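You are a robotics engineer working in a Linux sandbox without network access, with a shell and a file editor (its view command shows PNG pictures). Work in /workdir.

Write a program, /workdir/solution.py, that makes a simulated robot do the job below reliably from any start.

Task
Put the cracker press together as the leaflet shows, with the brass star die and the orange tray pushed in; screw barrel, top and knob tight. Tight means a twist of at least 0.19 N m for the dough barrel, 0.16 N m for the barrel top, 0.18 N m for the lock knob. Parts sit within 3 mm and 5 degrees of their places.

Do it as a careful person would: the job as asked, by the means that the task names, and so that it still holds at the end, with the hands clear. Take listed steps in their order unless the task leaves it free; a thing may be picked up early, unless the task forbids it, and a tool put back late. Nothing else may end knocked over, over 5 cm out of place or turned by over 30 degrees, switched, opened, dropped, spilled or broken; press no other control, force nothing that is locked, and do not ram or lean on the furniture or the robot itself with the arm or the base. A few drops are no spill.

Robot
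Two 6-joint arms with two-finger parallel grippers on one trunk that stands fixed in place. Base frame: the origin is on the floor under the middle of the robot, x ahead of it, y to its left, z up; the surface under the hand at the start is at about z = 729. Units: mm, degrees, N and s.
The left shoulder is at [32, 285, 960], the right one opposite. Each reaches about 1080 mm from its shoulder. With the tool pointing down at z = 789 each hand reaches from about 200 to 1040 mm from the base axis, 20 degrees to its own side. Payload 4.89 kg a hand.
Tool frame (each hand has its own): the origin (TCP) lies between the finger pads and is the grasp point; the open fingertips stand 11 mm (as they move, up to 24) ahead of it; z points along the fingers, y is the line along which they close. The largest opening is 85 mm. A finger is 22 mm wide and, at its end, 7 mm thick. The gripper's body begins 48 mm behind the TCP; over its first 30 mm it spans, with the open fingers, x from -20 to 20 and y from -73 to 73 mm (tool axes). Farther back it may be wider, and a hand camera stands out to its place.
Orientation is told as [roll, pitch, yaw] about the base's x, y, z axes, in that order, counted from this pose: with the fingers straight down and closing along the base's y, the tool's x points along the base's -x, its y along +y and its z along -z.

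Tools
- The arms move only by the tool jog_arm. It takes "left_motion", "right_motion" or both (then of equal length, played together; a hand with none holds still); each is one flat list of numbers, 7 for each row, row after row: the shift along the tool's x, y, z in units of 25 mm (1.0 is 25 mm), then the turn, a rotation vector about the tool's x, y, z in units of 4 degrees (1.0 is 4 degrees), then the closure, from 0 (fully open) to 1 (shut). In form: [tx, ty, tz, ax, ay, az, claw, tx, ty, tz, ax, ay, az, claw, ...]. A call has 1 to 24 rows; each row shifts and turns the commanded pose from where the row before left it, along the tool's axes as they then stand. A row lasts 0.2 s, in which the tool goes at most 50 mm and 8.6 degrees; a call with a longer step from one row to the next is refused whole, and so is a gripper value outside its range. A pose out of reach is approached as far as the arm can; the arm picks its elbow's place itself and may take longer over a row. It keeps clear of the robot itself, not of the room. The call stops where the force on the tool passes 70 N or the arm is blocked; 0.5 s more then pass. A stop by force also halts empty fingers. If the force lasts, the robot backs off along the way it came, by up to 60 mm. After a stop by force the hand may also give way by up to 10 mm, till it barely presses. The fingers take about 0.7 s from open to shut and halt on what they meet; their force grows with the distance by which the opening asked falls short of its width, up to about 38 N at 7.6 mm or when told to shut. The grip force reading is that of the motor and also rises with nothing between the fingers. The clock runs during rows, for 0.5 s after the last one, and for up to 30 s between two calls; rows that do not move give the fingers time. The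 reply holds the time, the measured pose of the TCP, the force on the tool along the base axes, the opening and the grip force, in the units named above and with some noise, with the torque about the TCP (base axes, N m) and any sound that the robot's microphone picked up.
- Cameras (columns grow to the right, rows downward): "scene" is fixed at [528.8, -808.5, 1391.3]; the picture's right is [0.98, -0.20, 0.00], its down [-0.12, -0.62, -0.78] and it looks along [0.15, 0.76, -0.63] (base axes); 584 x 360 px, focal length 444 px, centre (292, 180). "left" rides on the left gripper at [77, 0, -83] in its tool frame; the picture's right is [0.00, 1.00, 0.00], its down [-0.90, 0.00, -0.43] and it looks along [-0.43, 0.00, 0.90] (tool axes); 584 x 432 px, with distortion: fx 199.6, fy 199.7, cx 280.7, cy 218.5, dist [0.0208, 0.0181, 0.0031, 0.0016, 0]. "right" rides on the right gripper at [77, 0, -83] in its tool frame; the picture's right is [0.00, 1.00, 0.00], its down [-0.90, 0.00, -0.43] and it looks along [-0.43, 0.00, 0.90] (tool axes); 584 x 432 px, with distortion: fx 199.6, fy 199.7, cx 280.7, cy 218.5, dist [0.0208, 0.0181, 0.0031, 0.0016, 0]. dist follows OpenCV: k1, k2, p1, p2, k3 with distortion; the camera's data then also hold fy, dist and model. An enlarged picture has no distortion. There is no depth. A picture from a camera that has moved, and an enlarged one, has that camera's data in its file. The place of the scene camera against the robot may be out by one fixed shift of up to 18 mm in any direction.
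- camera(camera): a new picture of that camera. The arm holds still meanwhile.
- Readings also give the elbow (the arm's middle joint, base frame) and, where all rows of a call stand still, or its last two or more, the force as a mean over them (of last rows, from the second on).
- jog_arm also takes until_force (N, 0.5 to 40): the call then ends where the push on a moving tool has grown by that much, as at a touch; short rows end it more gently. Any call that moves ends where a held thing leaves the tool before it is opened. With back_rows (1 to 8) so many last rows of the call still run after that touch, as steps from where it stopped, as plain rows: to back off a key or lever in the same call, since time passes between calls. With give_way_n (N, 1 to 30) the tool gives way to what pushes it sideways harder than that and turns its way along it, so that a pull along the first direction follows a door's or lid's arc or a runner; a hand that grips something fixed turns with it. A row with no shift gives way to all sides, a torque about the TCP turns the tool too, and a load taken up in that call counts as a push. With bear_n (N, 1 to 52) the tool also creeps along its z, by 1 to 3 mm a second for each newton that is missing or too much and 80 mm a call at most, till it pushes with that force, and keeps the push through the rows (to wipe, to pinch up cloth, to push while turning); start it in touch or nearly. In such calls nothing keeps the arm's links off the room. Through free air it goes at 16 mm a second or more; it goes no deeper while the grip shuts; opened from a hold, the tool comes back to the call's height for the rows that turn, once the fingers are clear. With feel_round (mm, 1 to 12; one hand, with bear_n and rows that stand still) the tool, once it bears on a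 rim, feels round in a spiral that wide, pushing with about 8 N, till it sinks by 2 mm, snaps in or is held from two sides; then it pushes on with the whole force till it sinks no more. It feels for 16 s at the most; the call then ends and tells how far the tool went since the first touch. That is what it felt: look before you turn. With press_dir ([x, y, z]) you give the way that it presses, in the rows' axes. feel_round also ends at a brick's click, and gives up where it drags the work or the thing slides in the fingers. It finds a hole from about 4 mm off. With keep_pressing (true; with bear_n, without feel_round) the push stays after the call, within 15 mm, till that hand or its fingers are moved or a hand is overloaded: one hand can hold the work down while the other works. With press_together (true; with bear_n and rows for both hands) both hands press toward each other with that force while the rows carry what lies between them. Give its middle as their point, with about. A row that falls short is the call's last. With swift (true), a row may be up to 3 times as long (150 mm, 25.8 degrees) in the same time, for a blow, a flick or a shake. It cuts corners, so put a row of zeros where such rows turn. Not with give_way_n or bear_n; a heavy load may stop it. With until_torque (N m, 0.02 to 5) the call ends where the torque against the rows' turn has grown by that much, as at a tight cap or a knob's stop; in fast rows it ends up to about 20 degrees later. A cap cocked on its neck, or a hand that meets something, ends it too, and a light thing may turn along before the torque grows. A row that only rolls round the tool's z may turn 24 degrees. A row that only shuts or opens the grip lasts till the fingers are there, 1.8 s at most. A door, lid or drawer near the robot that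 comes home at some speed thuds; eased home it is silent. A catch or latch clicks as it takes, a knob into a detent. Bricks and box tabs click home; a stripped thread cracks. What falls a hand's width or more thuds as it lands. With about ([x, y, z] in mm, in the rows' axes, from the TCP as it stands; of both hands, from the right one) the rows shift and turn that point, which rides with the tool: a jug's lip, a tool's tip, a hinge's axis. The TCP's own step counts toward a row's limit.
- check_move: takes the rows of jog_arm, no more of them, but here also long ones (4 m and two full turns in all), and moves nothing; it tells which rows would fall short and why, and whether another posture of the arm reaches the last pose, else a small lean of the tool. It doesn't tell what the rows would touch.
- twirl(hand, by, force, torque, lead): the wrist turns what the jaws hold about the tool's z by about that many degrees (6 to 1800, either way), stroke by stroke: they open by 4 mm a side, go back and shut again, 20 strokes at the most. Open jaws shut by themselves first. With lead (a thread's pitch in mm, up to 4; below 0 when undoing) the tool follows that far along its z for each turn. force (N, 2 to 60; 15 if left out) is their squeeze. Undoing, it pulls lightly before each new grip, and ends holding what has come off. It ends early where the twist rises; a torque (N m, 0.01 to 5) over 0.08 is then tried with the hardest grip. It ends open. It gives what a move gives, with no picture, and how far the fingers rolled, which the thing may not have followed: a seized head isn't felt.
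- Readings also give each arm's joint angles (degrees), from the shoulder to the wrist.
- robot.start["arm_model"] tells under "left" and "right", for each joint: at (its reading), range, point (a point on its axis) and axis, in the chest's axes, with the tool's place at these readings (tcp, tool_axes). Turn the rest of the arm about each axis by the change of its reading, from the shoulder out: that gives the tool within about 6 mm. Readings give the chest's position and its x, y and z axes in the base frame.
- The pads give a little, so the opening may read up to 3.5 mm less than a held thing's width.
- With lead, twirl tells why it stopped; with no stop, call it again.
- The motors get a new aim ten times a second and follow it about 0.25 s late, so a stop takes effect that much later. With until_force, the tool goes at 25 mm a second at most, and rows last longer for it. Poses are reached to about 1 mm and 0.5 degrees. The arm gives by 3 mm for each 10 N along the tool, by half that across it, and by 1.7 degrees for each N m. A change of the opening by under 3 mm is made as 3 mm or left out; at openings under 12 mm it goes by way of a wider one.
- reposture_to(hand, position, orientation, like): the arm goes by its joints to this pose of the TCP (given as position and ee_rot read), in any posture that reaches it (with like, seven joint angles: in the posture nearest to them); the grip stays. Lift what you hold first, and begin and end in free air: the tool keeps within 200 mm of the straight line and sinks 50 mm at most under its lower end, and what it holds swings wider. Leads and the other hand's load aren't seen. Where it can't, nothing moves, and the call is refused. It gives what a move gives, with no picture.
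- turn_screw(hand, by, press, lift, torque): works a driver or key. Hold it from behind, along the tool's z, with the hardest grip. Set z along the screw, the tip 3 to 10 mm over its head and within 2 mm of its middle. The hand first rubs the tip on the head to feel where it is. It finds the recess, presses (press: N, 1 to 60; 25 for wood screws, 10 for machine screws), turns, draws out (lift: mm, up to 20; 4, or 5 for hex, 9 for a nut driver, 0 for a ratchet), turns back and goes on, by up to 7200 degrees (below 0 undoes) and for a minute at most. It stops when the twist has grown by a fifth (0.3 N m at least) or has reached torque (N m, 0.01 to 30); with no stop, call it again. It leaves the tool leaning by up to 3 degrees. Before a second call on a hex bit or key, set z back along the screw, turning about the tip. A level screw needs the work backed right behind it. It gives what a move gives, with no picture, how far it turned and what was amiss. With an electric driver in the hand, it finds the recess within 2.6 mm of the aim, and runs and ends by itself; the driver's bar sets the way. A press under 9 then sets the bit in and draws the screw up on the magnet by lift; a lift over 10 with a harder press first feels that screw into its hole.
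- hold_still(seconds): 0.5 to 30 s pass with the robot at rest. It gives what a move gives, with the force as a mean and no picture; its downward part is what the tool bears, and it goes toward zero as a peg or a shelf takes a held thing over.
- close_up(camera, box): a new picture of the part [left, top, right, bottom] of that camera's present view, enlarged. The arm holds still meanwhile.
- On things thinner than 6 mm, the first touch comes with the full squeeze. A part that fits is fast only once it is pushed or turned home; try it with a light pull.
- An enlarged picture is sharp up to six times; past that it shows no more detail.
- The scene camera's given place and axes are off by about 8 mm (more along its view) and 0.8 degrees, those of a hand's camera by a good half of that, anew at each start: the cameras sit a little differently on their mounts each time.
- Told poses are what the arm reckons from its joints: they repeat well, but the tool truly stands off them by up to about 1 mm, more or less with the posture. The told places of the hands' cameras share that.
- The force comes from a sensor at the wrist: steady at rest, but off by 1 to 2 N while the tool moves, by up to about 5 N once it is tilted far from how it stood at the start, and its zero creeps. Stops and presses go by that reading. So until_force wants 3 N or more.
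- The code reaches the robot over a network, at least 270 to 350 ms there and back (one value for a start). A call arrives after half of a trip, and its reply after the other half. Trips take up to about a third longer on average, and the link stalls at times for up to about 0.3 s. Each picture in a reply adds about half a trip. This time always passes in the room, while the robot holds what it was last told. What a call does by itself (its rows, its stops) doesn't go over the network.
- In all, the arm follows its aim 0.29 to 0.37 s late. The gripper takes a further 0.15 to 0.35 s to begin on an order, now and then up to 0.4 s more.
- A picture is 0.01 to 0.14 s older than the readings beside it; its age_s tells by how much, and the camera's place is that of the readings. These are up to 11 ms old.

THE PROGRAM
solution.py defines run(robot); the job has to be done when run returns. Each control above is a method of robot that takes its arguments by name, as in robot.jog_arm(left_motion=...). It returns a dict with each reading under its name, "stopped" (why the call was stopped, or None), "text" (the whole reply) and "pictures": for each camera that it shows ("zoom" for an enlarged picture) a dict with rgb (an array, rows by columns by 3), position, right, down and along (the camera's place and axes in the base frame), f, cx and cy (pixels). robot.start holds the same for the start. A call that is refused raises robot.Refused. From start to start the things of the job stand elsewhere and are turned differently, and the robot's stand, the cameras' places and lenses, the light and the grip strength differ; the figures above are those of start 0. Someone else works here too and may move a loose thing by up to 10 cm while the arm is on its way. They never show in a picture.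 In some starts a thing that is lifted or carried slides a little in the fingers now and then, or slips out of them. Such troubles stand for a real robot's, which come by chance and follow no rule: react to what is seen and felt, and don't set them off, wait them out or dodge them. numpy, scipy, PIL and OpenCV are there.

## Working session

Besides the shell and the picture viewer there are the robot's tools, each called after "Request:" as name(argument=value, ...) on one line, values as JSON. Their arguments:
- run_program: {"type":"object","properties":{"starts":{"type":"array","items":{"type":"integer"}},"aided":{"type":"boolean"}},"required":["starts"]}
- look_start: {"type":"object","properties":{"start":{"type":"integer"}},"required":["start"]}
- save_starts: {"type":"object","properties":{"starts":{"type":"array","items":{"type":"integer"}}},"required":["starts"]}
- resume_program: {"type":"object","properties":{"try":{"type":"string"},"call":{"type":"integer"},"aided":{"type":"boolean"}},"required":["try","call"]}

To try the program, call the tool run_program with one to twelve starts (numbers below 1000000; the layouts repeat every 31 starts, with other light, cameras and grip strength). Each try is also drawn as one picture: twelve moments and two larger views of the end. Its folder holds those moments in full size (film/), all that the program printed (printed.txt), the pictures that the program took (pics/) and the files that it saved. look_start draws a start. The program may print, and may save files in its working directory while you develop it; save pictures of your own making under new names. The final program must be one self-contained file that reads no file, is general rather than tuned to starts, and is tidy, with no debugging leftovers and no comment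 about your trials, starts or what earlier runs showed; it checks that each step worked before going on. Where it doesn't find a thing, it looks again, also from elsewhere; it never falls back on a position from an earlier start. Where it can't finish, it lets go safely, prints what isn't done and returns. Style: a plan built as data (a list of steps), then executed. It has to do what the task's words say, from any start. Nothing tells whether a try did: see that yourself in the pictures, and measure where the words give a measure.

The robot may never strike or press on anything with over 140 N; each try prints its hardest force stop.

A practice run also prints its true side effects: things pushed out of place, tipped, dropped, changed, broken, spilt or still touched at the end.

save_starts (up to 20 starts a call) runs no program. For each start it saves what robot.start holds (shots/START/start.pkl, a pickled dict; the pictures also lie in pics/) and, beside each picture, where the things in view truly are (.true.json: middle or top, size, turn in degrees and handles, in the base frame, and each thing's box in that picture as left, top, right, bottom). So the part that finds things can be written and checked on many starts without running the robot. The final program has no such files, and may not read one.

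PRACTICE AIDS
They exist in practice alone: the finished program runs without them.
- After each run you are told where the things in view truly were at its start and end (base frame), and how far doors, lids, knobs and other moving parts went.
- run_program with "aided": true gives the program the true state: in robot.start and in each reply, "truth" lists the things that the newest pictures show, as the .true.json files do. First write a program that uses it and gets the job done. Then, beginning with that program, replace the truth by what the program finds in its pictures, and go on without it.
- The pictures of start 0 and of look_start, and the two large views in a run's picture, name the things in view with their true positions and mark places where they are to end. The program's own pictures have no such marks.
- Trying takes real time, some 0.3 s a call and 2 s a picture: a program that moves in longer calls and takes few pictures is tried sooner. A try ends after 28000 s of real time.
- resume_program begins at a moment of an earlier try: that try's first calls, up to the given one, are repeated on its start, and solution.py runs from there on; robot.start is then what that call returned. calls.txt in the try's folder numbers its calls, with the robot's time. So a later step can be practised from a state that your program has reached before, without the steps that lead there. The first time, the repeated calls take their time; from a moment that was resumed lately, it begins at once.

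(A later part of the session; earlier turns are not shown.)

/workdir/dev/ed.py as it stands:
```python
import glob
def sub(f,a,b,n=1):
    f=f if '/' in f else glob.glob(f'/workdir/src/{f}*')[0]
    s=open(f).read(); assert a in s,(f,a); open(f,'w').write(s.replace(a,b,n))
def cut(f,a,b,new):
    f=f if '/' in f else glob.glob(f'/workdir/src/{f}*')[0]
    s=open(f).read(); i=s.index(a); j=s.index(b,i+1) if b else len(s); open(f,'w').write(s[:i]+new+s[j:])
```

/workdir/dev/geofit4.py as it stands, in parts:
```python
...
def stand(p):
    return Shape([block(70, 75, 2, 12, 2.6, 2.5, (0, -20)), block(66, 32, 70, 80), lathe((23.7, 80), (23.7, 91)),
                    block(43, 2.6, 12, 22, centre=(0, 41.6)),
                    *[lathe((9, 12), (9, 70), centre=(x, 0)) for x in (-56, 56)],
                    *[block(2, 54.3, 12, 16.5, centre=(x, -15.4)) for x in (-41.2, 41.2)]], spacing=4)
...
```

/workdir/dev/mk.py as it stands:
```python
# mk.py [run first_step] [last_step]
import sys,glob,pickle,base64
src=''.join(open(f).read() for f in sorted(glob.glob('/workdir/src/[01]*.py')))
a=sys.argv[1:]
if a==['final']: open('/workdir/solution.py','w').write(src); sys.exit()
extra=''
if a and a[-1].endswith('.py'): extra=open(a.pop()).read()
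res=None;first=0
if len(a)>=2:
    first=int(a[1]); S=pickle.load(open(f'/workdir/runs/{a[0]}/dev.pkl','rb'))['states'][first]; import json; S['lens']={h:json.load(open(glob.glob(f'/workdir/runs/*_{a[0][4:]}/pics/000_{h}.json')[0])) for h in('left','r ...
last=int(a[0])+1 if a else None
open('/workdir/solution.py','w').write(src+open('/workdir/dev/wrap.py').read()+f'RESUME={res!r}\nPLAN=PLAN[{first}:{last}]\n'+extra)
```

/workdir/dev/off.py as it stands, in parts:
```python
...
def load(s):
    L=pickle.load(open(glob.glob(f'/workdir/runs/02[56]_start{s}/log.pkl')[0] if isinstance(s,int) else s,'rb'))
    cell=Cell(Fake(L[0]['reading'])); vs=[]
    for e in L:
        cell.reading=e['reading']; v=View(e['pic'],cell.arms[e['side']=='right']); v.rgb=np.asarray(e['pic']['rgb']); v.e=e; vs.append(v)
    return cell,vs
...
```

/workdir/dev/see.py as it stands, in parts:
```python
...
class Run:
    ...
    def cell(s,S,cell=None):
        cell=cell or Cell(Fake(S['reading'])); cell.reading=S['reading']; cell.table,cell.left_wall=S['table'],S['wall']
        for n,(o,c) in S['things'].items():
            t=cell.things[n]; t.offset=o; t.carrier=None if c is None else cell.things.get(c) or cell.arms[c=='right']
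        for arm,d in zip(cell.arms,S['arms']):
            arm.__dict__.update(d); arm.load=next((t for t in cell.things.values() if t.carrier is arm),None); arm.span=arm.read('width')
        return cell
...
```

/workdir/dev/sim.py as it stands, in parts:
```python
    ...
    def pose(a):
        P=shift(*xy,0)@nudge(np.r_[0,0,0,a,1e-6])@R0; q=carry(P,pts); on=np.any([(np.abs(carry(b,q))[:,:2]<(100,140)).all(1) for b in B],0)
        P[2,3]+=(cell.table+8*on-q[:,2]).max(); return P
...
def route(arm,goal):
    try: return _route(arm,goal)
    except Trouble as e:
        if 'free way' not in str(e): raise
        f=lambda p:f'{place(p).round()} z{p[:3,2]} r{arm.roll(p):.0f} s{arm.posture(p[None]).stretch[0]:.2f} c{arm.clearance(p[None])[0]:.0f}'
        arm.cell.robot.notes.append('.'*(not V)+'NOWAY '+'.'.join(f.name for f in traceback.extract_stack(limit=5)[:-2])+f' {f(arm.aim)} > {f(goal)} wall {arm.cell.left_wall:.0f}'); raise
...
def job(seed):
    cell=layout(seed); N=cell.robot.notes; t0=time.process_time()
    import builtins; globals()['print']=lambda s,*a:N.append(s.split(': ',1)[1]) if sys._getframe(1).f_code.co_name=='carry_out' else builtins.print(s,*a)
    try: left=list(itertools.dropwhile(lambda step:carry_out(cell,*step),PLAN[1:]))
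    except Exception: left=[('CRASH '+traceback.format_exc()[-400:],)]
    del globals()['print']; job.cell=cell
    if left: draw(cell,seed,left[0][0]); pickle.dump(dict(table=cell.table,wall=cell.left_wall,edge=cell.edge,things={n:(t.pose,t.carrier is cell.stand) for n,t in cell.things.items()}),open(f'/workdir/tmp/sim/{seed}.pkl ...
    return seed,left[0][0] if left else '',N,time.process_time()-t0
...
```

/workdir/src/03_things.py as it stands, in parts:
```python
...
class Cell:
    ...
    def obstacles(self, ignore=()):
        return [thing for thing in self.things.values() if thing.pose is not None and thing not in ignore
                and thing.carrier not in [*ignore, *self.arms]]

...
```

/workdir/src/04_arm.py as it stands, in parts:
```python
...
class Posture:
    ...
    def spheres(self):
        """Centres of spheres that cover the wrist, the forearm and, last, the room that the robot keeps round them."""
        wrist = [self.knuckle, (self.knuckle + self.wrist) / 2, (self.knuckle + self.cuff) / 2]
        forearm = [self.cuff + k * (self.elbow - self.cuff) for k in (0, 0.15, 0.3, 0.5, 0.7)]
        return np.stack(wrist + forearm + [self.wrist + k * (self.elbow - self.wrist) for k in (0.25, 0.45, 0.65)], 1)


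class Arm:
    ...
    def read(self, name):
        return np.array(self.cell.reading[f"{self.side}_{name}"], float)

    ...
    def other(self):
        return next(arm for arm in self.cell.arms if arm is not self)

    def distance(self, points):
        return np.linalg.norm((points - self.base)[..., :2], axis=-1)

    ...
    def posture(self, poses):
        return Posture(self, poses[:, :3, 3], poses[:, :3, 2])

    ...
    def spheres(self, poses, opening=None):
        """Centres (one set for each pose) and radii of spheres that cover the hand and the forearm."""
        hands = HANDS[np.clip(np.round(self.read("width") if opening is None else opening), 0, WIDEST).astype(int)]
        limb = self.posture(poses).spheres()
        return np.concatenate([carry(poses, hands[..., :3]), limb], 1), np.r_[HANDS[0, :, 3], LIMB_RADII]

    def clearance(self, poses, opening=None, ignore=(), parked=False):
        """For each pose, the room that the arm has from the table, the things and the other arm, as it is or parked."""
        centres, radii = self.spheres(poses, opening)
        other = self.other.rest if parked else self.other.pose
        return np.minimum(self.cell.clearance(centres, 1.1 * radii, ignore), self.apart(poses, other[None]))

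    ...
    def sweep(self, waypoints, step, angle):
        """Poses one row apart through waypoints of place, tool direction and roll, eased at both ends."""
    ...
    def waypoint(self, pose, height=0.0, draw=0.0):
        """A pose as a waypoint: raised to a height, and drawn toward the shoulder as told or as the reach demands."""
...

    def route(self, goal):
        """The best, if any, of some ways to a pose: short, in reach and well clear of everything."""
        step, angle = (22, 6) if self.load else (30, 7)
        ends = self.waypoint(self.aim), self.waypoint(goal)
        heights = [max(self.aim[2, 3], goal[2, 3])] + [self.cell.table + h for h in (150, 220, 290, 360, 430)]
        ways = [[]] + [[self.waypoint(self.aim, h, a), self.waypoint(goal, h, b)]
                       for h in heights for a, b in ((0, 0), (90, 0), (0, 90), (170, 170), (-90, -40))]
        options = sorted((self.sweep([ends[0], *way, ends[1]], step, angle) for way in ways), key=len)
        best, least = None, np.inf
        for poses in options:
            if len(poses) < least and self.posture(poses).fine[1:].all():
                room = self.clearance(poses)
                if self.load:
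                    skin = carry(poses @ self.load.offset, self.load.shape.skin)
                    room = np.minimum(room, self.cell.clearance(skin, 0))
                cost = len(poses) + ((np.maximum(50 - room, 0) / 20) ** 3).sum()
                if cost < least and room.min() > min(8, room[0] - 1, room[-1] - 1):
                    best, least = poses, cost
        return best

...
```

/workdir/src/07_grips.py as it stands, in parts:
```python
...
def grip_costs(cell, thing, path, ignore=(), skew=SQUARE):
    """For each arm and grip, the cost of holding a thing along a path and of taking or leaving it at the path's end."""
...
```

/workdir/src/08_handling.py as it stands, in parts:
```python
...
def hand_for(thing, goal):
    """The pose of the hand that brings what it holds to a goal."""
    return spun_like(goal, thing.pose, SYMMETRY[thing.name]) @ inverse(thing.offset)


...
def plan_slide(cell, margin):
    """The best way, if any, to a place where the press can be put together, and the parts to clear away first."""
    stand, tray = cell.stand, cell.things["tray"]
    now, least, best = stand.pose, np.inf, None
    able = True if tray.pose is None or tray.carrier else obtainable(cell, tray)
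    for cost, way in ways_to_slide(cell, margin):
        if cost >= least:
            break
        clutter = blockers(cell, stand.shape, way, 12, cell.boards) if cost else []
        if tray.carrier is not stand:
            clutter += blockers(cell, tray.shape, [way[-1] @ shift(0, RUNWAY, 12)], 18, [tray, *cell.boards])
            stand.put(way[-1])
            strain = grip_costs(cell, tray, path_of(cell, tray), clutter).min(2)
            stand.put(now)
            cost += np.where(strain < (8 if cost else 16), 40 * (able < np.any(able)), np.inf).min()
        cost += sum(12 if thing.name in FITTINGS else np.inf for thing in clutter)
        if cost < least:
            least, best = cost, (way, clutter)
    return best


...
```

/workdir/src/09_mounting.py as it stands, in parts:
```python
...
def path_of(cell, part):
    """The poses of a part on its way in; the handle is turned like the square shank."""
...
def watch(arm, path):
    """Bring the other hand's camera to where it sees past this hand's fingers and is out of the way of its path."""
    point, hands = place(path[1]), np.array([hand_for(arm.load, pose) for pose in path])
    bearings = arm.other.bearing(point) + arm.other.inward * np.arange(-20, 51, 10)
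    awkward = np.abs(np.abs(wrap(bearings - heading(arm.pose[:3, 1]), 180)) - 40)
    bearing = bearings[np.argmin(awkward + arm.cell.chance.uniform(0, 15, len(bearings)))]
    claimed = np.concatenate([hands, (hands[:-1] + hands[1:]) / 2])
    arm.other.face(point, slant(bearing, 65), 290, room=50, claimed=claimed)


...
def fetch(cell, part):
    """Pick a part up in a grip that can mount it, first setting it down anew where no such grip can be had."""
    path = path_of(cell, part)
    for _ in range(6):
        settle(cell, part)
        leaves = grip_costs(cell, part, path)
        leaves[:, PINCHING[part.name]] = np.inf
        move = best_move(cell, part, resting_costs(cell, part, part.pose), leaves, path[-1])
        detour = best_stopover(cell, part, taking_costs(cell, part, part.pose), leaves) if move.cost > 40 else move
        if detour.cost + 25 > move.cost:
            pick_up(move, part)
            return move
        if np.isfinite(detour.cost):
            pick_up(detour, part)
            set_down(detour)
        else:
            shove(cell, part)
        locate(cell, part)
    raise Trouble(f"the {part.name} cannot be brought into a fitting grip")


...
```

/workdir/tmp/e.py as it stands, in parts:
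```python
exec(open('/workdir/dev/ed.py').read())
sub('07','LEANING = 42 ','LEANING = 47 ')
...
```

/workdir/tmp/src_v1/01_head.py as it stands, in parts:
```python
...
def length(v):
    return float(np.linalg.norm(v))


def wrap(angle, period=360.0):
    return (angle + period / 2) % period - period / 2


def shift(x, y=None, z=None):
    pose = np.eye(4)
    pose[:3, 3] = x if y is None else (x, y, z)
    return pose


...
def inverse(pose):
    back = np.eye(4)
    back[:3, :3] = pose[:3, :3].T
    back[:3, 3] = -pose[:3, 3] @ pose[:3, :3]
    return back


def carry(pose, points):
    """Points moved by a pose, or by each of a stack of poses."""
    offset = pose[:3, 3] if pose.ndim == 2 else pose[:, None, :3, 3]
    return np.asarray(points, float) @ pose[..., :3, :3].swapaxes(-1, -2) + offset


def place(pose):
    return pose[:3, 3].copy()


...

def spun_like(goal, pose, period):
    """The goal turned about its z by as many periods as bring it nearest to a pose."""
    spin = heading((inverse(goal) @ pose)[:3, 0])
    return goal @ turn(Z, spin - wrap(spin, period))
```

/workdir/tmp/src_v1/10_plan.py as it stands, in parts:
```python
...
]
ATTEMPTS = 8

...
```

View /workdir/tmp/a.png

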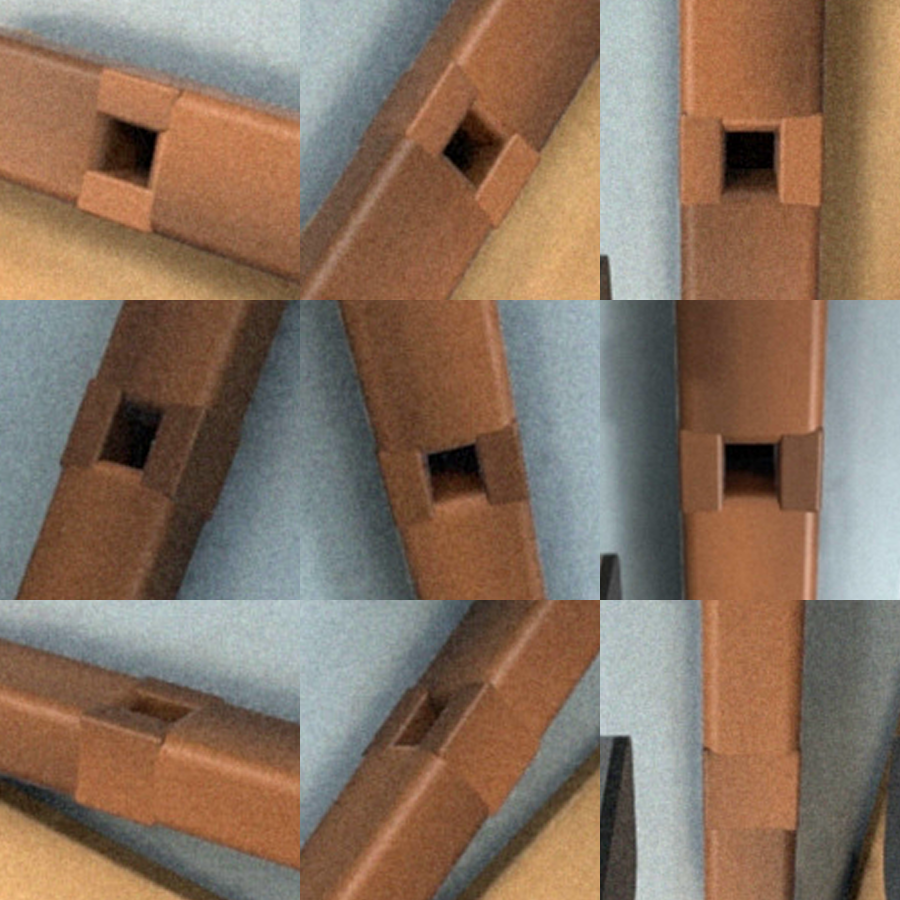

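```bash
cd /workdir && cat > /tmp/d2.py <<'E'
__name__='x'
exec(open('/workdir/dev/sim.py').read())
_r=Arm.travel
def r2(self,goal):
    try: return _r(self,goal)
    except Trouble:
        print('other',place(self.other.pose),self.other.pose[:3,2],'stand',place(self.cell.stand.pose))
        for g in (self.aim,goal):
            P=self.posture(g[None]); print('end',place(g),g[:3,2],P.stretch,P.link,P.wrist,P.fine)
        ends = self.waypoint(self.aim), self.waypoint(goal)
        heights = [max(self.aim[2, 3], goal[2, 3])] + [self.cell.table + h for h in (150, 290)]
        ways = [[]] + [[self.waypoint(self.aim, h, a), self.waypoint(goal, h, b)] for h in heights for a, b in ((0, 0), (90, 0), (0,90))]
        for way in ways:
            p=self.sweep([ends[0],*way,ends[1]],30,7); P=self.posture(p); c=self.clearance(p)
            l=self.cell.clearance(carry(p @ self.load.offset, self.load.shape.skin),0) if self.load else c
            a,r=self.spheres(p)
            print(len(p),np.flatnonzero(~P.fine),P.stretch.max().round(3),c.argmin(),c.min().round(),l.argmin(),l.min().round(),'wall',(self.cell.left_wall-a[...,1]-1.1*r).min().round())
        sys.exit()
Arm.travel=r2
job(int(sys.argv[1]))
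E
export PM=0.2 PS=0.25; python /tmp/d2.py 112 > /tmp/o1 & python /tmp/d2.py 144; wait; cat /tmp/o1
```

```text
other [ 430. -335. 1080.] [-0.  0. -1.] stand [781.37 -33.34 736.27]
end [1015.77  258.27  817.45] [ 0.24 -0.32 -0.91] [0.97] [[0.97 0.06 0.24]] [[ 956.68  336.79 1038.6 ]] [ True]
end [655.78 152.15 825.79] [ 0.39 -0.   -0.92] [0.57] [[ 0.9  -0.23  0.38]] [[ 561.22  152.15 1048.55]] [ True]
25 [] 0.967 5 3.0 8 1.0 wall 20.0
25 [] 0.965 5 9.0 7 -0.0 wall 17.0
27 [] 0.963 3 6.0 5 2.0 wall 6.0
29 [] 0.965 0 13.0 6 -1.0 wall 17.0
29 [] 0.971 0 11.0 7 -1.0 wall 15.0
30 [] 0.965 4 6.0 3 8.0 wall 6.0
32 [] 0.971 0 11.0 6 2.0 wall 15.0
38 [] 0.972 7 11.0 5 2.0 wall 11.0
38 [] 0.97 7 6.0 4 -0.0 wall 6.0
40 [] 0.972 7 11.0 5 1.0 wall 11.0
other [ 430. -335. 1080.] [ 0.  0. -1.] stand [832.98 133.16 724.1 ]
end [921.9   37.5  892.18] [ 0.35  0.29 -0.89] [0.98] [[ 0.9  -0.36  0.24]] [[ 836.14  -32.91 1107.24]] [ True]
end [947.8  139.77 786.91] [-0.01 -0.7  -0.71] [0.96] [[ 1.    0.03 -0.04]] [[950.46 309.86 959.04]] [ True]
28 [] 0.979 14 -23.0 14 -23.0 wall 227.0
32 [] 0.97 11 -18.0 11 -18.0 wall 225.0
34 [] 0.97 20 -22.0 20 -22.0 wall 225.0
33 [] 0.97 22 -22.0 22 -22.0 wall 207.0
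31 [] 0.97 12 -18.0 12 -18.0 wall 225.0
34 [] 0.97 18 -31.0 18 -31.0 wall 225.0
33 [] 0.97 14 -28.0 14 -28.0 wall 205.0
40 [] 0.978 33 -11.0 33 -11.0 wall 218.0
40 [] 0.975 33 -10.0 33 -10.0 wall 218.0
40 [] 0.978 32 -10.0 32 -10.0 wall 204.0
```

```bash
cd /workdir && python - <<'E'
exec(open('dev/ed.py').read())
cut('04','    def route(self, goal):','        options = sorted(','''    def route(self, goal):
        """A way to a pose, if there is one: straight, over the top, or else by a detour picked at random."""
        heights = [max(self.aim[2, 3], goal[2, 3])] + [self.cell.table + h for h in (150, 220, 290, 360, 430)]
        arches = [[self.waypoint(self.aim, h, a), self.waypoint(goal, h, b)]
                  for h in heights for a, b in ((0, 0), (90, 0), (0, 90), (170, 170), (-90, -40))]
        best = self.best_way(goal, [[], *arches])
        if best is not None:
            return best
        steps = self.cell.chance.uniform((-250, -150, 0), (60, 150, 280), (150, 2, 3))
        detours = [[self.waypoint(shift(a) @ self.aim), self.waypoint(shift(b) @ goal)] for a, b in steps]
        return self.best_way(goal, detours)

    def best_way(self, goal, ways):
        """The best, if any, of the ways to a pose through some lists of waypoints: short, in reach and well clear."""
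        step, angle = (22, 6) if self.load else (30, 7)
        ends = self.waypoint(self.aim), self.waypoint(goal)
''')
E
V=1 PM=0.2 PS=0.25 python dev/sim.py 112,144,88,115, | cut -c1-700
```

```text
112 ok | .moved barrel; .slip plunger 97; .take plunger l168; .down plunger x2; .slip plunger 0; .slip top 0; .take knob r76; .slip knob 90; .take knob l128 skew; .down knob
144 FAIL put the plunger in the barrel | .moved tray x3; .down tray; .slip plunger 97; .take plunger l149; NOWAY mount.fetch.set_down [1016.  258.  817.] z[ 0.24 -0.32 -0.91] r73 s0.97 c10 > [656. 152. 826.] z[ 0.39 -0.   -0.92] r-13 s0.57 c55 wall 562; the left arm finds no free way x7; NOWAY free_hands.put_back.set_down [1016.  258.  817.] z[ 0.24 -0.32 -0.91] r73 s0.97 c10 > [616.  -6. 818.] z[-0.   -0.39 -0.92] r70 s0.66 c55 wall 562 x7; NOWAY <lambda>.carry_out.free_hands [1016.  258.  817.] z[ 0.24 -0.32 -0.91] r73 s0.97 c10 > [ 430.  335. 1080.] z[ 0.  0. -1.] r8 s0.54 c28 wall 562 x7; NOWAY locate.study.look_round [1016.  258.  817.] z[ 0.24 -0.32 -0.91] r73 s0.97 c10 > [ 430.  335. 
88 FAIL put the plunger in the barrel | .moved tray; .slip barrel 94; .moved barrel x2; .moved plunger x3; .take plunger r70 x2; .down plunger x2; .slip plunger 97 x3; .take plunger r122 skew; HIT -4 set_down.set_down.glide; HIT -4 set_down.let_go.grip; HIT -2 set_down.let_go.glide; .slip plunger 0 x2
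115 ok | .moved tray; .slip barrel 94; .take plunger l79; HIT -4 set_down.set_down.glide; HIT -4 set_down.let_go.grip; HIT -2 set_down.let_go.glide; .down plunger; .moved plunger; .slip top 90; .take top r58; .down top; .moved handle; .slip knob 0
2 of 4 failed; cpu 28.9 44.0
```

```bash
cd /workdir && python - <<'E'
exec(open('dev/ed.py').read())
sub('04','best = self.best_way(goal, [[], *arches])','best = self.best_way(goal, [[], *arches], 8)')
sub('04','return self.best_way(goal, detours)','return self.best_way(goal, arches + detours, 4)')
sub('04','def best_way(self, goal, ways):','def best_way(self, goal, ways, margin):')
sub('04','room.min() > min(8, room[0]','room.min() > min(margin, room[0]')
sub('10','ATTEMPTS = 8','ATTEMPTS = 10')
sub('dev/wrap.py','most=1;','most=3;')
E
PM=0.2 PS=0.25 python dev/sim.py 144,88, | cut -c1-300; python dev/mk.py; (PM=0.2 PS=0.25 python dev/sim.py 150 120 > tmp/sim1.txt 2>&1 &)
```

```text
88 FAIL put the plunger in the barrel | HIT -4 set_down.set_down.glide; HIT -4 set_down.let_go.grip; HIT -2 set_down.let_go.glide
1 of 2 failed; cpu 30.3 33.0
```

Request:
run_program(starts=[26,27,28,29,22,10], aided=true)

```text
start 26: the program ran to its end; ended at 1745 s after 644 calls; force stops 0; side effects: none; picture: runs/053_start26/film.png
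truly, at the start (base frame, mm): press stand middle [866.0, 5.0, 768.0], turned 153.0 degrees; catch tray middle [862.0, 303.0, 739.0], turned 40.0 degrees; star die middle [726.0, 169.0, 737.0], turned 0.0 degrees; plunger middle [821.0, 183.0, 796.0], turned -172.0 degrees; plunger handle middle [933.0, -160.0, 738.0], turned -177.0 degrees; dough barrel middle [961.0, -215.0, 752.0], turned 66.0 degrees; barrel top middle [677.0, -124.0, 740.0], turned 63.0 degrees; lock knob middle [852.0, -332.0, 734.0], turned 98.0 degrees; ribbon die middle [679.0, 275.0, 737.0], turned -68.0 degrees; press parts board middle [804.0, -217.0, 726.0], turned -93.0 degrees; press parts board middle [766.0, 225.0, 726.0], turned -93.0 degrees; brown mailer left inner wall middle [732.0, -524.0, 724.0], turned to 0.0 degrees (shut 90.0, open 0.0); brown mailer left wall top middle [731.0, -553.0, 724.0], turned to 0.0 degrees (shut 90.0, open 0.0); brown mailer left outer wall middle [729.0, -583.0, 724.0], turned to 0.0 degrees (shut 90.0, open 0.0); brown mailer left front ear middle [643.0, -583.0, 724.0], turned to -0.0 degrees (shut 90.0, open 0.0); brown mailer left back ear middle [816.0, -589.0, 724.0], turned to 0.0 degrees (shut 90.0, open 0.0)
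truly, at the end (base frame, mm): press stand middle [780.0, -6.0, 768.0], turned 143.0 degrees; catch tray middle [779.0, -7.0, 743.0], turned -37.0 degrees; star die middle [768.0, -22.0, 817.0], turned -97.0 degrees; plunger middle [767.0, -22.0, 889.0], turned -131.0 degrees; plunger handle middle [767.0, -22.0, 935.0], turned -39.0 degrees; dough barrel middle [768.0, -22.0, 853.0], turned 59.0 degrees; barrel top middle [768.0, -22.0, 902.0], turned -4.0 degrees; lock knob middle [767.0, -22.0, 952.0], turned -157.0 degrees; ribbon die middle [679.0, 275.0, 737.0], turned -68.0 degrees
truly, parts that move: brown mailer left inner wall turns from 90 (shut) to 0 (open) degrees: 0 at the start, 0 to 0 on the way, 0 at the end; brown mailer left wall top turns from 90 (shut) to 0 (open) degrees: 0 at the start, 0 to 0 on the way, 0 at the end; brown mailer left outer wall turns from 90 (shut) to 0 (open) degrees: 0 at the start, 0 to 0 on the way, 0 at the end; brown mailer left front ear turns from 90 (shut) to 0 (open) degrees: -0 at the start, -0 to -0 on the way, -0 at the end; brown mailer left back ear turns from 90 (shut) to 0 (open) degrees: 0 at the start, 0 to 0 on the way, 0 at the end; brown mailer left lid wing turns from 90 (shut) to 0 (open) degrees: 0 at the start, 0 to 0 on the way, 0 at the end; brown mailer lid turns from 90 (shut) to 0 (open) degrees: -0 at the start, -0 to -0 on the way, -0 at the end; brown mailer back wall turns from 90 (shut) to 0 (open) degrees: -0 at the start, -0 to -0 on the way, -0 at the end
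The press is assembled.

start 27: the program ran to its end; ended at 1798 s after 694 calls; force stops 0; side effects: none; picture: runs/053_start27/film.png
truly, at the start (base frame, mm): press stand middle [897.0, 138.0, 783.0], turned -99.0 degrees; catch tray middle [889.0, 458.0, 754.0], turned 139.0 degrees; star die middle [715.0, 279.0, 750.0], turned -105.0 degrees; plunger middle [904.0, 342.0, 811.0], turned 46.0 degrees; plunger handle middle [998.0, -71.0, 745.0], turned 91.0 degrees; dough barrel middle [710.0, 0.0, 767.0], turned -119.0 degrees; barrel top middle [834.0, -94.0, 756.0], turned -17.0 degrees; lock knob middle [781.0, 15.0, 754.0], turned -106.0 degrees; ribbon die middle [737.0, 386.0, 752.0], turned -46.0 degrees; press parts board middle [838.0, -78.0, 741.0], turned -87.0 degrees; brown mailer left inner wall middle [818.0, -393.0, 739.0], turned to 0.0 degrees (shut 90.0, open 0.0); brown mailer left front ear middle [736.0, -461.0, 739.0], turned to -0.0 degrees (shut 90.0, open 0.0); brown mailer left wall top middle [820.0, -422.0, 739.0], turned to 0.0 degrees (shut 90.0, open 0.0); press parts board middle [837.0, 372.0, 741.0], turned -71.0 degrees; brown mailer left outer wall middle [822.0, -452.0, 739.0], turned to 0.0 degrees (shut 90.0, open 0.0)
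truly, at the end (base frame, mm): press stand middle [823.0, 148.0, 783.0], turned -96.0 degrees; catch tray middle [824.0, 147.0, 758.0], turned 84.0 degrees; star die middle [843.0, 146.0, 832.0], turned 24.0 degrees; plunger middle [843.0, 145.0, 904.0], turned 172.0 degrees; plunger handle middle [844.0, 146.0, 950.0], turned -98.0 degrees; dough barrel middle [843.0, 146.0, 868.0], turned -170.0 degrees; barrel top middle [843.0, 146.0, 917.0], turned 22.0 degrees; lock knob middle [843.0, 145.0, 967.0], turned 178.0 degrees
truly, parts that move: brown mailer left inner wall turns from 90 (shut) to 0 (open) degrees: 0 at the start, 0 to 0 on the way, 0 at the end; brown mailer left front ear turns from 90 (shut) to 0 (open) degrees: -0 at the start, -0 to -0 on the way, -0 at the end; brown mailer left wall top turns from 90 (shut) to 0 (open) degrees: 0 at the start, 0 to 0 on the way, 0 at the end; brown mailer left outer wall turns from 90 (shut) to 0 (open) degrees: 0 at the start, 0 to 0 on the way, 0 at the end; brown mailer left back ear turns from 90 (shut) to 0 (open) degrees: 0 at the start, 0 to 0 on the way, 0 at the end; brown mailer left lid wing turns from 90 (shut) to 0 (open) degrees: 0 at the start, 0 to 0 on the way, 0 at the end; brown mailer back wall turns from 90 (shut) to 0 (open) degrees: -0 at the start, -0 to -0 on the way, -0 at the end; brown mailer lid turns from 90 (shut) to 0 (open) degrees: -0 at the start, -0 to -0 on the way, -0 at the end
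set the top on the barrel: the top is no longer where it was
The press is assembled.

start 28: the program ran to its end; ended at 1745 s after 668 calls; force stops 0; side effects: none; picture: runs/053_start28/film.png
truly, at the start (base frame, mm): press stand middle [740.0, -70.0, 771.0], turned -84.0 degrees; catch tray middle [843.0, 224.0, 742.0], turned 55.0 degrees; star die middle [882.0, 33.0, 736.0], turned 149.0 degrees; plunger middle [729.0, 92.0, 799.0], turned -84.0 degrees; plunger handle middle [583.0, -369.0, 741.0], turned -119.0 degrees; dough barrel middle [898.0, -314.0, 751.0], turned -20.0 degrees; barrel top middle [724.0, -384.0, 744.0], turned 116.0 degrees; lock knob middle [776.0, -271.0, 742.0], turned -13.0 degrees; press parts board middle [708.0, -287.0, 729.0], turned -97.0 degrees; brown mailer left inner wall middle [661.0, -589.0, 727.0], turned to 0.0 degrees (shut 90.0, open 0.0); ribbon die middle [658.0, 197.0, 740.0], turned -73.0 degrees; brown mailer left wall top middle [659.0, -619.0, 727.0], turned to 0.0 degrees (shut 90.0, open 0.0); press parts board middle [741.0, 140.0, 729.0], turned -98.0 degrees; brown mailer left front ear middle [571.0, -648.0, 727.0], turned to -0.0 degrees (shut 90.0, open 0.0); brown mailer left outer wall middle [658.0, -648.0, 727.0], turned to 0.0 degrees (shut 90.0, open 0.0); brown mailer left back ear middle [745.0, -655.0, 727.0], turned to 0.0 degrees (shut 90.0, open 0.0)
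truly, at the end (base frame, mm): press stand middle [740.0, -70.0, 771.0], turned -84.0 degrees; catch tray middle [741.0, -70.0, 746.0], turned -85.0 degrees; star die middle [760.0, -67.0, 820.0], turned 156.0 degrees; plunger middle [760.0, -67.0, 892.0], turned -84.0 degrees; plunger handle middle [760.0, -68.0, 938.0], turned -84.0 degrees; dough barrel middle [760.0, -68.0, 856.0], turned 57.0 degrees; barrel top middle [760.0, -68.0, 905.0], turned 82.0 degrees; lock knob middle [760.0, -67.0, 955.0], turned -178.0 degrees; ribbon die middle [658.0, 197.0, 740.0], turned -73.0 degrees; press parts board middle [708.0, -287.0, 729.0], turned -97.0 degrees
truly, parts that move: brown mailer left inner wall turns from 90 (shut) to 0 (open) degrees: 0 at the start, 0 to 0 on the way, 0 at the end; brown mailer left wall top turns from 90 (shut) to 0 (open) degrees: 0 at the start, 0 to 0 on the way, 0 at the end; brown mailer left front ear turns from 90 (shut) to 0 (open) degrees: -0 at the start, -0 to -0 on the way, -0 at the end; brown mailer left outer wall turns from 90 (shut) to 0 (open) degrees: 0 at the start, 0 to 0 on the way, 0 at the end; brown mailer left back ear turns from 90 (shut) to 0 (open) degrees: 0 at the start, 0 to 0 on the way, 0 at the end; brown mailer left lid wing turns from 90 (shut) to 0 (open) degrees: 0 at the start, 0 to 0 on the way, 0 at the end; brown mailer tuck flap turns from 90 (shut) to 0 (open) degrees: -0 at the start, -0 to -0 on the way, -0 at the end; brown mailer lid turns from 90 (shut) to 0 (open) degrees: -0 at the start, -0 to -0 on the way, -0 at the end
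lay the star die in the ring: the star die slipped out of the fingers
set the barrel on the ring: the barrel slipped out of the fingers
The press is assembled.

start 29: the program ran to its end; ended at 1882 s after 708 calls; force stops 0; side effects: none; picture: runs/053_start29/film.png
truly, at the start (base frame, mm): press stand middle [660.0, -10.0, 771.0], turned -8.0 degrees; catch tray middle [715.0, 269.0, 742.0], turned 10.0 degrees; star die middle [851.0, 91.0, 736.0], turned -149.0 degrees; plunger middle [835.0, 230.0, 798.0], turned 108.0 degrees; plunger handle middle [604.0, -295.0, 741.0], turned 92.0 degrees; dough barrel middle [839.0, -233.0, 757.0], turned -4.0 degrees; barrel top middle [698.0, -205.0, 744.0], turned 85.0 degrees; lock knob middle [640.0, -135.0, 741.0], turned 154.0 degrees; ribbon die middle [610.0, 238.0, 739.0], turned -63.0 degrees; press parts board middle [702.0, 196.0, 729.0], turned -88.0 degrees; press parts board middle [718.0, -223.0, 729.0], turned -84.0 degrees; brown mailer left inner wall middle [684.0, -551.0, 726.0], turned to 0.0 degrees (shut 90.0, open 0.0); brown mailer left wall top middle [685.0, -580.0, 726.0], turned to 0.0 degrees (shut 90.0, open 0.0); brown mailer left front ear middle [600.0, -615.0, 726.0], turned to -0.0 degrees (shut 90.0, open 0.0); brown mailer left outer wall middle [686.0, -610.0, 726.0], turned to 0.0 degrees (shut 90.0, open 0.0); brown mailer left back ear middle [773.0, -610.0, 726.0], turned to 0.0 degrees (shut 90.0, open 0.0)
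truly, at the end (base frame, mm): press stand middle [642.0, -9.0, 771.0], turned -8.0 degrees; catch tray middle [641.0, -8.0, 746.0], turned 172.0 degrees; star die middle [644.0, 11.0, 819.0], turned -68.0 degrees; plunger middle [645.0, 10.0, 891.0], turned 172.0 degrees; plunger handle middle [645.0, 10.0, 938.0], turned 171.0 degrees; dough barrel middle [645.0, 11.0, 856.0], turned -124.0 degrees; barrel top middle [645.0, 11.0, 905.0], turned 10.0 degrees; lock knob middle [645.0, 10.0, 954.0], turned 41.0 degrees; ribbon die middle [610.0, 238.0, 739.0], turned -63.0 degrees
truly, parts that move: brown mailer left inner wall turns from 90 (shut) to 0 (open) degrees: 0 at the start, 0 to 0 on the way, 0 at the end; brown mailer left wall top turns from 90 (shut) to 0 (open) degrees: 0 at the start, 0 to 0 on the way, 0 at the end; brown mailer left front ear turns from 90 (shut) to 0 (open) degrees: -0 at the start, -0 to -0 on the way, -0 at the end; brown mailer left outer wall turns from 90 (shut) to 0 (open) degrees: 0 at the start, 0 to 0 on the way, 0 at the end; brown mailer left back ear turns from 90 (shut) to 0 (open) degrees: 0 at the start, 0 to 0 on the way, 0 at the end; brown mailer left lid wing turns from 90 (shut) to 0 (open) degrees: 0 at the start, 0 to 0 on the way, 0 at the end; brown mailer front wall turns from 90 (shut) to 0 (open) degrees: 0 at the start, 0 to 0 on the way, 0 at the end
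lay the star die in the ring: the star die is no longer where it was
set the barrel on the ring: the barrel slipped out of the fingers
The press is assembled.

start 22: the program ran to its end; ended at 2081 s after 815 calls; force stops 0; side effects: none; picture: runs/053_start22/film.png
truly, at the start (base frame, mm): press stand middle [876.0, 24.0, 785.0], turned 88.0 degrees; catch tray middle [951.0, 325.0, 756.0], turned 39.0 degrees; star die middle [885.0, 174.0, 754.0], turned 97.0 degrees; plunger middle [960.0, 196.0, 813.0], turned -124.0 degrees; plunger handle middle [692.0, -93.0, 755.0], turned -1.0 degrees; dough barrel middle [893.0, -152.0, 773.0], turned -149.0 degrees; barrel top middle [703.0, -225.0, 758.0], turned 174.0 degrees; lock knob middle [778.0, -244.0, 756.0], turned 150.0 degrees; ribbon die middle [761.0, 299.0, 754.0], turned -70.0 degrees; press parts board middle [786.0, -203.0, 743.0], turned -100.0 degrees; press parts board middle [847.0, 247.0, 743.0], turned -95.0 degrees
truly, at the end (base frame, mm): press stand middle [705.0, 49.0, 785.0], turned 101.0 degrees; catch tray middle [705.0, 48.0, 760.0], turned -79.0 degrees; star die middle [686.0, 45.0, 834.0], turned 42.0 degrees; plunger middle [685.0, 45.0, 906.0], turned -79.0 degrees; plunger handle middle [686.0, 45.0, 952.0], turned 102.0 degrees; dough barrel middle [686.0, 45.0, 870.0], turned -180.0 degrees; barrel top middle [686.0, 45.0, 919.0], turned 46.0 degrees; lock knob middle [685.0, 45.0, 969.0], turned 1.0 degrees; brown mailer left front ear middle [602.0, -561.0, 741.0], turned to 0.0 degrees (shut 90.0, open 0.0)
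truly, parts that move: brown mailer left front ear turns from 90 (shut) to 0 (open) degrees: -0 at the start, -0 to -0 on the way, 0 at the end; brown mailer left inner wall turns from 90 (shut) to 0 (open) degrees: 0 at the start, 0 to 0.1 on the way, 0.1 at the end; brown mailer left wall top turns from 90 (shut) to 0 (open) degrees: 0 at the start, 0 to 0.1 on the way, 0.1 at the end; brown mailer left outer wall turns from 90 (shut) to 0 (open) degrees: 0 at the start, 0 to 0 on the way, -0 at the end; brown mailer left back ear turns from 90 (shut) to 0 (open) degrees: 0 at the start, 0 to 0 on the way, 0 at the end; brown mailer left lid wing turns from 90 (shut) to 0 (open) degrees: 0 at the start, 0 to 0.1 on the way, 0.1 at the end; brown mailer back wall turns from 90 (shut) to 0 (open) degrees: -0 at the start, -0 to -0 on the way, -0 at the end; brown mailer front wall turns from 90 (shut) to 0 (open) degrees: 0 at the start, 0 to 0 on the way, 0 at the end
set the knob on the stud: the knob slipped out of the fingers
set the knob on the stud: the knob slipped out of the fingers
set the knob on the stud: the knob is no longer where it was
set the knob on the stud: the knob is no longer where it was
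The press is assembled.

start 10: the program ran to its end; ended at 1808 s after 675 calls; force stops 0; side effects: none; picture: runs/053_start10/film.png
truly, at the start (base frame, mm): press stand middle [883.0, 32.0, 776.0], turned -88.0 degrees; catch tray middle [976.0, 331.0, 747.0], turned 106.0 degrees; star die middle [853.0, 180.0, 745.0], turned 49.0 degrees; plunger middle [1001.0, 235.0, 804.0], turned -127.0 degrees; plunger handle middle [714.0, -188.0, 746.0], turned -94.0 degrees; dough barrel middle [947.0, -202.0, 764.0], turned -162.0 degrees; barrel top middle [802.0, -252.0, 749.0], turned 88.0 degrees; lock knob middle [681.0, -51.0, 739.0], turned -131.0 degrees; press parts board middle [846.0, -176.0, 734.0], turned -87.0 degrees; brown mailer left inner wall middle [777.0, -473.0, 732.0], turned to 0.0 degrees (shut 90.0, open 0.0); brown mailer left front ear middle [688.0, -532.0, 732.0], turned to -0.0 degrees (shut 90.0, open 0.0); ribbon die middle [793.0, 321.0, 745.0], turned -67.0 degrees; brown mailer left wall top middle [776.0, -503.0, 732.0], turned to 0.0 degrees (shut 90.0, open 0.0)
truly, at the end (base frame, mm): press stand middle [794.0, 50.0, 776.0], turned -77.0 degrees; catch tray middle [795.0, 49.0, 751.0], turned 103.0 degrees; star die middle [814.0, 55.0, 825.0], turned -77.0 degrees; plunger middle [813.0, 55.0, 897.0], turned -77.0 degrees; plunger handle middle [813.0, 55.0, 943.0], turned -77.0 degrees; dough barrel middle [813.0, 55.0, 861.0], turned 147.0 degrees; barrel top middle [813.0, 55.0, 910.0], turned -34.0 degrees; lock knob middle [813.0, 55.0, 960.0], turned 162.0 degrees
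truly, parts that move: brown mailer left inner wall turns from 90 (shut) to 0 (open) degrees: 0 at the start, 0 to 0 on the way, 0 at the end; brown mailer left front ear turns from 90 (shut) to 0 (open) degrees: -0 at the start, -0 to -0 on the way, -0 at the end; brown mailer left wall top turns from 90 (shut) to 0 (open) degrees: 0 at the start, 0 to 0 on the way, 0 at the end; brown mailer left outer wall turns from 90 (shut) to 0 (open) degrees: 0 at the start, 0 to 0 on the way, 0 at the end; brown mailer left back ear turns from 90 (shut) to 0 (open) degrees: 0 at the start, 0 to 0 on the way, 0 at the end; brown mailer left lid wing turns from 90 (shut) to 0 (open) degrees: 0 at the start, 0 to 0 on the way, 0 at the end; brown mailer lid turns from 90 (shut) to 0 (open) degrees: -0 at the start, -0 to -0 on the way, -0 at the end; brown mailer back wall turns from 90 (shut) to 0 (open) degrees: -0 at the start, -0 to -0 on the way, -0 at the end
slide the tray in: the tray slipped out of the fingers
set the barrel on the ring: the stand is no longer where it was
The press is assembled.
```

```bash
cd /workdir && cat tmp/sim1.txt; W=135 bash dev/lg 053_start22 10 | grep -v 'stand\|let_go' | awk '!(/pin_down/ && (n++%3!=2))' | head -48
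```

```text
158 FAIL put the plunger in the barrel | shove ('plunger', 97, 1118, (121, 'leaflet')) x8; there is no way to get at the plunger x8
166 FAIL set the knob on the stud | 
169 ok | shove ('handle', 26, 983, (0, 'right board'))
170 FAIL put the handle on the shank | shove ('handle', 4, 1055, (0, 'right board')); shove ('handle', 0, 1072, (1, 'right board')); shove ('handle', 0, 1072, (3, 'right board')); shove ('h
183 ok | shove ('handle', 0, 1018, (3, 'right board'))
192 ok | HIT -4 set_down.set_down.glide; HIT -4 set_down.let_go.grip; HIT -2 set_down.let_go.glide
243 ok | HIT -5 insert.slide_in.glide
251 ok | shove ('handle', 0, 980, (25, 'leaflet'))
256 FAIL set the knob on the stud | shove ('knob', 0, 1049, (29, 'right board')) x9; there is no way to get at the knob x9
4 of 120 failed; cpu 20.2 67.0
== 10 set the knob on the stud 409 cpu 47
 #135 pin_down knob q 0.71 [778.4 -244.1 16.2] tilt 0.0 yaw 6.4 err [0.4 -0.1 -0.8] tilt 0 yaw 150.0
 #136 take knob q 0.71 [777.8 -243.4 16.6] tilt 0.0 yaw 6.4 err [-0.2 0.6 -0.4] tilt 0 yaw 150.0
 #137 take knob q 0.71 [777.9 -243.4 16.3] tilt 0.1 yaw 6.4 err [-0.1 0.6 -0.7] tilt 0 yaw 150.0
425 1113s r reach_for.glide 13 [777.4 -243.8 34.3] [-0.2 0. 126.6] F [0.4 0.1 0.7] Tz -0.04 w 40.4 5 
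426 1115s r clasp.grip 1 [777.4 -243.8 34.3] [-0.2 0. 126.1] F [0. 0.1 1.] Tz -0.03 w 27.6 21.5 
427 1118s r pick_up.glide 12 [777.7 -243.7 84.4] [-0.2 0. 126.1] F [0.1 -0.4 0.2] Tz -0.03 w 27.6 
428 1124s r insert.travel 24 [727. -82.4 289.9] [-0.2 -0.1 78.9] F [0.6 -0.5 0.6] Tz -0.01 w 27.6 
429 1126s r insert.travel 13 [702. -6.9 289.6] [-0.2 0.5 56.4] F [0.3 -0.2 0.8] Tz -0.02 w 18.4 heard: thud, thud  7 : the held thing l
!! the knob slipped out of the fingers
 #143 pin_down knob q 0.07 [724.8 -2. 92.2] tilt 180.0 yaw -161.8 err [-39.2 557. 80.2] tilt 180 yaw -49.0
 #144 search knob q 0.12 [770.1 -91. 13.] tilt 71.5 yaw 168.6 err [6.1 468. 1.] tilt 180 yaw -49.0
 #145 search knob q 0.14 [1114.2 -165.4 26.6] tilt 81.5 yaw 80.5 err [350.2 393.6 14.6] tilt 180 yaw -49.0
 #146 search knob q 0.80 [763.5 -559.5 11.7] tilt 8.6 yaw 14.2 err [-0.5 -0.5 -0.3] tilt 180 yaw -49.0
 #149 pin_down knob q 0.77 [763.9 -559.3 11.9] tilt 180.0 yaw 18.2 err [-0.1 -0.3 -0.1] tilt 180 yaw -49.0
 #150 take knob q 0.82 [764.1 -559.7 12.2] tilt 180.0 yaw 18.2 err [0.1 -0.7 0.2] tilt 180 yaw -49.0
 #151 take knob q 0.74 [764.1 -559.9 11.1] tilt 180.0 yaw 18.2 err [0.1 -0.9 -0.9] tilt 180 yaw -49.0
496 1264s r reach_for.glide 13 [765.1 -573. 27.4] [-0.2 -45.1 93.3] F [-3. -0.6 1.5] Tz -0.27 w 40.4 5 
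497 1266s r clasp.grip 1 [764.9 -573.2 27.8] [-0.2 -45.1 93.3] F [-3.4 -1.2 2.9] Tz -0.23 w 27.6 22.0 
498 1269s r pick_up.glide 12 [764.7 -573. 77.2] [-0.2 -45.1 93.3] F [-2.8 -0.8 0.9] Tz -0.24 w 27.6 
499 1271s r set_down.travel 24 [767.3 -554.6 150.5] [6.5 -44.6 83.6] F [-3.3 -1.2 1.2] Tz -0.29 w 18.4 heard: thud  7 : the held thing 
!! the knob slipped out of the fingers
 #153 take_stock knob q 0.04 [765.3 -541.6 131.4] tilt 175.3 yaw 13.2 err [86.3 18.4 119.5] tilt 180 yaw -99.0
 #154 search knob q 0.30 [678.3 -561.4 12.4] tilt 6.2 yaw -0.0 err [-0.7 -1.4 0.4] tilt 180 yaw -99.0
 #155 take_stock left board q 0.84 [847.3 247.4 3.] tilt 0.0 yaw 85.3 
 #156 take_stock right board q 0.88 [785.7 -203.8 3.2] tilt 0.0 yaw 79.6 
 #157 take_stock leaflet q 0.86 [1135.9 -58.2 138.3] tilt 60.0 yaw -96.7 
 #158 take_stock ribbon die q 0.80 [761. 299.1 14.5] tilt 2.1 yaw 110.6 err [-0. 0.1 -0.5] tilt 0 yaw -70.0
 #164 pin_down knob q 0.07 [742.5 -554.2 15.8] tilt 180.0 yaw -108.2 err [63.5 5.8 3.9] tilt 180 yaw -99.0
 #165 search knob q 0.77 [678.7 -560.8 11.1] tilt 6.1 yaw 3.0 err [-0.3 -0.8 -0.9] tilt 180 yaw -99.0
 #168 pin_down knob q 0.58 [678.8 -560.6 11.9] tilt 180.0 yaw 1.2 err [-0.2 -0.6 -0.1] tilt 180 yaw -99.0
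 #169 take knob q 0.32 [679.2 -561. 12.1] tilt 180.0 yaw 1.2 err [0.2 -1. 0.1] tilt 180 yaw -99.0
!! the knob is no longer where it was
 #175 pin_down knob q 0.60 [678.9 -560.5 11.6] tilt 180.0 yaw 0.8 err [-0.1 -0.5 -0.3] tilt 180 yaw -99.0
 #176 take knob q 0.30 [679. -560.9 10.6] tilt 180.0 yaw 0.8 err [-0. -0.9 -1.4] tilt 180 yaw -99.0
!! the knob is no longer where it was
 #182 pin_down knob q 0.57 [679. -560.7 11.6] tilt 180.0 yaw 2.0 err [-0. -0.7 -0.3] tilt 180 yaw -99.0
 #183 take knob q 0.53 [679.4 -561.1 12.] tilt 180.0 yaw 2.0 err [0.4 -1.1 0.] tilt 180 yaw -99.0
 #184 take knob q 0.54 [679.3 -561. 10.8] tilt 179.9 yaw 2.0 err [0.3 -1. -1.2] tilt 180 yaw -99.0
588 1499s r reach_for.glide 13 [682.8 -574.2 28.1] [-0.1 -45.4 106.9] F [-2.9 -1. 1.7] Tz -0.25 w 40.4 5 
589 1500s r clasp.grip 1 [683. -574.3 28.3] [-0.5 -45. 107.2] F [-3.4 -0.3 3.9] Tz -0.28 w 28.0 21.9 
590 1503s r pick_up.glide 12 [682.8 -574.4 77.7] [-0.5 -44.9 107.2] F [-3. -1. 0.8] Tz -0.27 w 28.0 
591 1509s r set_down.travel 24 [756.3 -339.3 76.7] [44.4 -6.7 16.4] F [-3.3 -0.8 1.3] Tz -0.28 w 28.0 
592 1515s r set_down.travel 24 [832.9 -93.4 75.8] [20.8 40.7 -57.4] F [-3.4 -1.2 0.9] Tz -0.3 w 28.0 
593 1518s r set_down.travel 9 [855.1 -20.8 76.4] [-0.4 44.8 -89.7] F [-3. -1.2 1.1] Tz -0.27 w 28.0 
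 #185 measure_load knob q 0.86 [855. -5.1 62.4] tilt 90.1 yaw -179.7 err [-0. -1.1 0.4] tilt 90 yaw 1.0
595 1521s r set_down.glide 11 [855.7 -16.7 36.9] [-0.4 44.8 -90.2] F [-3.1 -0.5 1.2] Tz -0.26 w 28.0 4 
596 1524s r set_down.glide 20 [855.3 -17.5 28.9] [-0.3 44.8 -90.2] F [-3.3 -0.4 2.] Tz -0.3 w 28.0 3.5  12 : TOUCH
```

```bash
cd /workdir && cat > /tmp/d2.py <<'E'
__name__='x'
exec(open('/workdir/dev/sim.py').read())
_s=slide_in
def slide_in(arm,runway,goal):
    a,b=hand_for(arm.load,runway),hand_for(arm.load,goal); P=np.array([a+(b-a)*k for k in np.linspace(0,1,7)])
    c,r=arm.spheres(P)
    for t in arm.cell.obstacles():
        d=t.shape.distance(carry(inverse(t.pose),c))-r
        if d.min()<10: print(t.name,d.min(1),d.argmin(1)-len(r))
    return _s(arm,runway,goal)
PLAN=PLAN[:2]
print(job(243)[2])
E
PM=0.2 PS=0.25 python /tmp/d2.py;  V=1 PM=0.2 PS=0.25 python dev/sim.py 170,256,166, | cut -c1-900
```

```text
stand [69.42 50.41 31.6  13.74  7.17  2.74  2.67] [-102 -102 -102 -102  -63 -103  -56]
plunger [ 5.36 -5.02 -2.03  8.79 24.79 42.45 60.74] [-12 -12 -12 -12 -12 -12 -12]
['.down tray', '.slip tray 0', 'HIT -5 slide_in.slide_in.glide']
170 FAIL put the handle on the shank | .slip star die 0; .take barrel r80; .slip barrel 94 x2; .take barrel r64; .moved top x2; shove ('handle', 4, 1055, (0, 'right board')); shove ('handle', 0, 1072, (1, 'right board')); shove ('handle', 0, 1072, (3, 'right board')); shove ('handle', 5, 1056, (0, 'right board')); shove ('handle', 0, 1071, (1, 'right board')); shove ('handle', 0, 1056, (0, 'right board')); the handle cannot be brought into a fitting grip; shove ('handle', 0, 1074, (7, 'right board')); shove ('handle', 0, 1106, (33, 'right board')) x9; there is no way to get at the handle x9
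256 FAIL set the knob on the stud | .moved tray; .slip plunger 97; .take plunger l70; .down plunger; .slip plunger 0; .moved knob; shove ('knob', 0, 1049, (29, 'right board')) x9; there is no way to get at the knob x9
166 FAIL set the knob on the stud | .moved tray; .slip tray 0; .take handle l48; .slip handle 90; .take handle l84 pinch; .down handle; .slip knob 180; .take knob l146; .down knob; .moved knob x6; .take knob r66; .slip knob 90; .take knob l67; .slip knob 0 x2
3 of 3 failed; cpu 29.4 39.0
```

View /workdir/tmp/a.png

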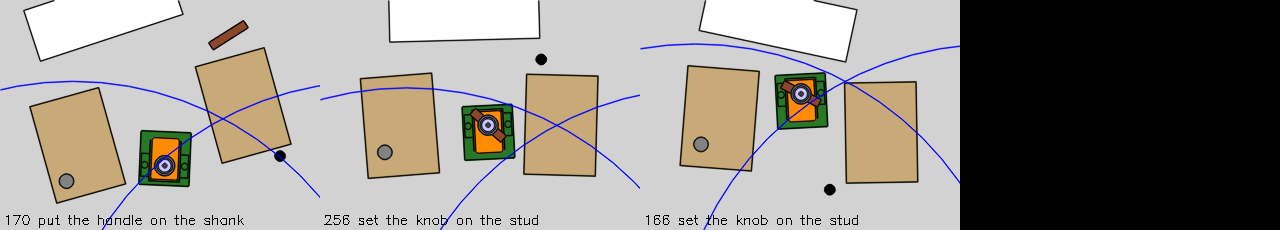

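```bash
cd /workdir && python - <<'E'
exec(open('dev/ed.py').read())
sub('01','def spun_like(','''def filled_in(path):
    """A path of straight stretches, with further poses along them."""
    stretches = [np.linspace(a, b, int(length(place(b - a)) / 40) + 1, False) for a, b in zip(path, path[1:])]
    return np.concatenate([*stretches, path[-1:]])


def spun_like(''')
sub('08','grip_costs(cell, tray, path_of(cell, tray), clutter)','grip_costs(cell, tray, filled_in(path_of(cell, tray)), clutter)')
sub('08','(8 if cost else 16)','(9 if cost else 17)')
sub('09','leaves = grip_costs(cell, part, path)','leaves = grip_costs(cell, part, filled_in(path))')
sub('09','''    point, hands = place(path[1]), np.array([hand_for(arm.load, pose) for pose in path])
''','''    point, claimed = place(path[1]), filled_in([hand_for(arm.load, pose) for pose in path])
''')
sub('09','''    claimed = np.concatenate([hands, (hands[:-1] + hands[1:]) / 2])
''','')
E
PM=0.2 PS=0.25 python dev/sim.py 243,0, ; python dev/mk.py; (python dev/sim.py 300 120 > tmp/sim1.txt 2>&1 &)
```

```text
0 of 2 failed; cpu 26.9 39.0
```

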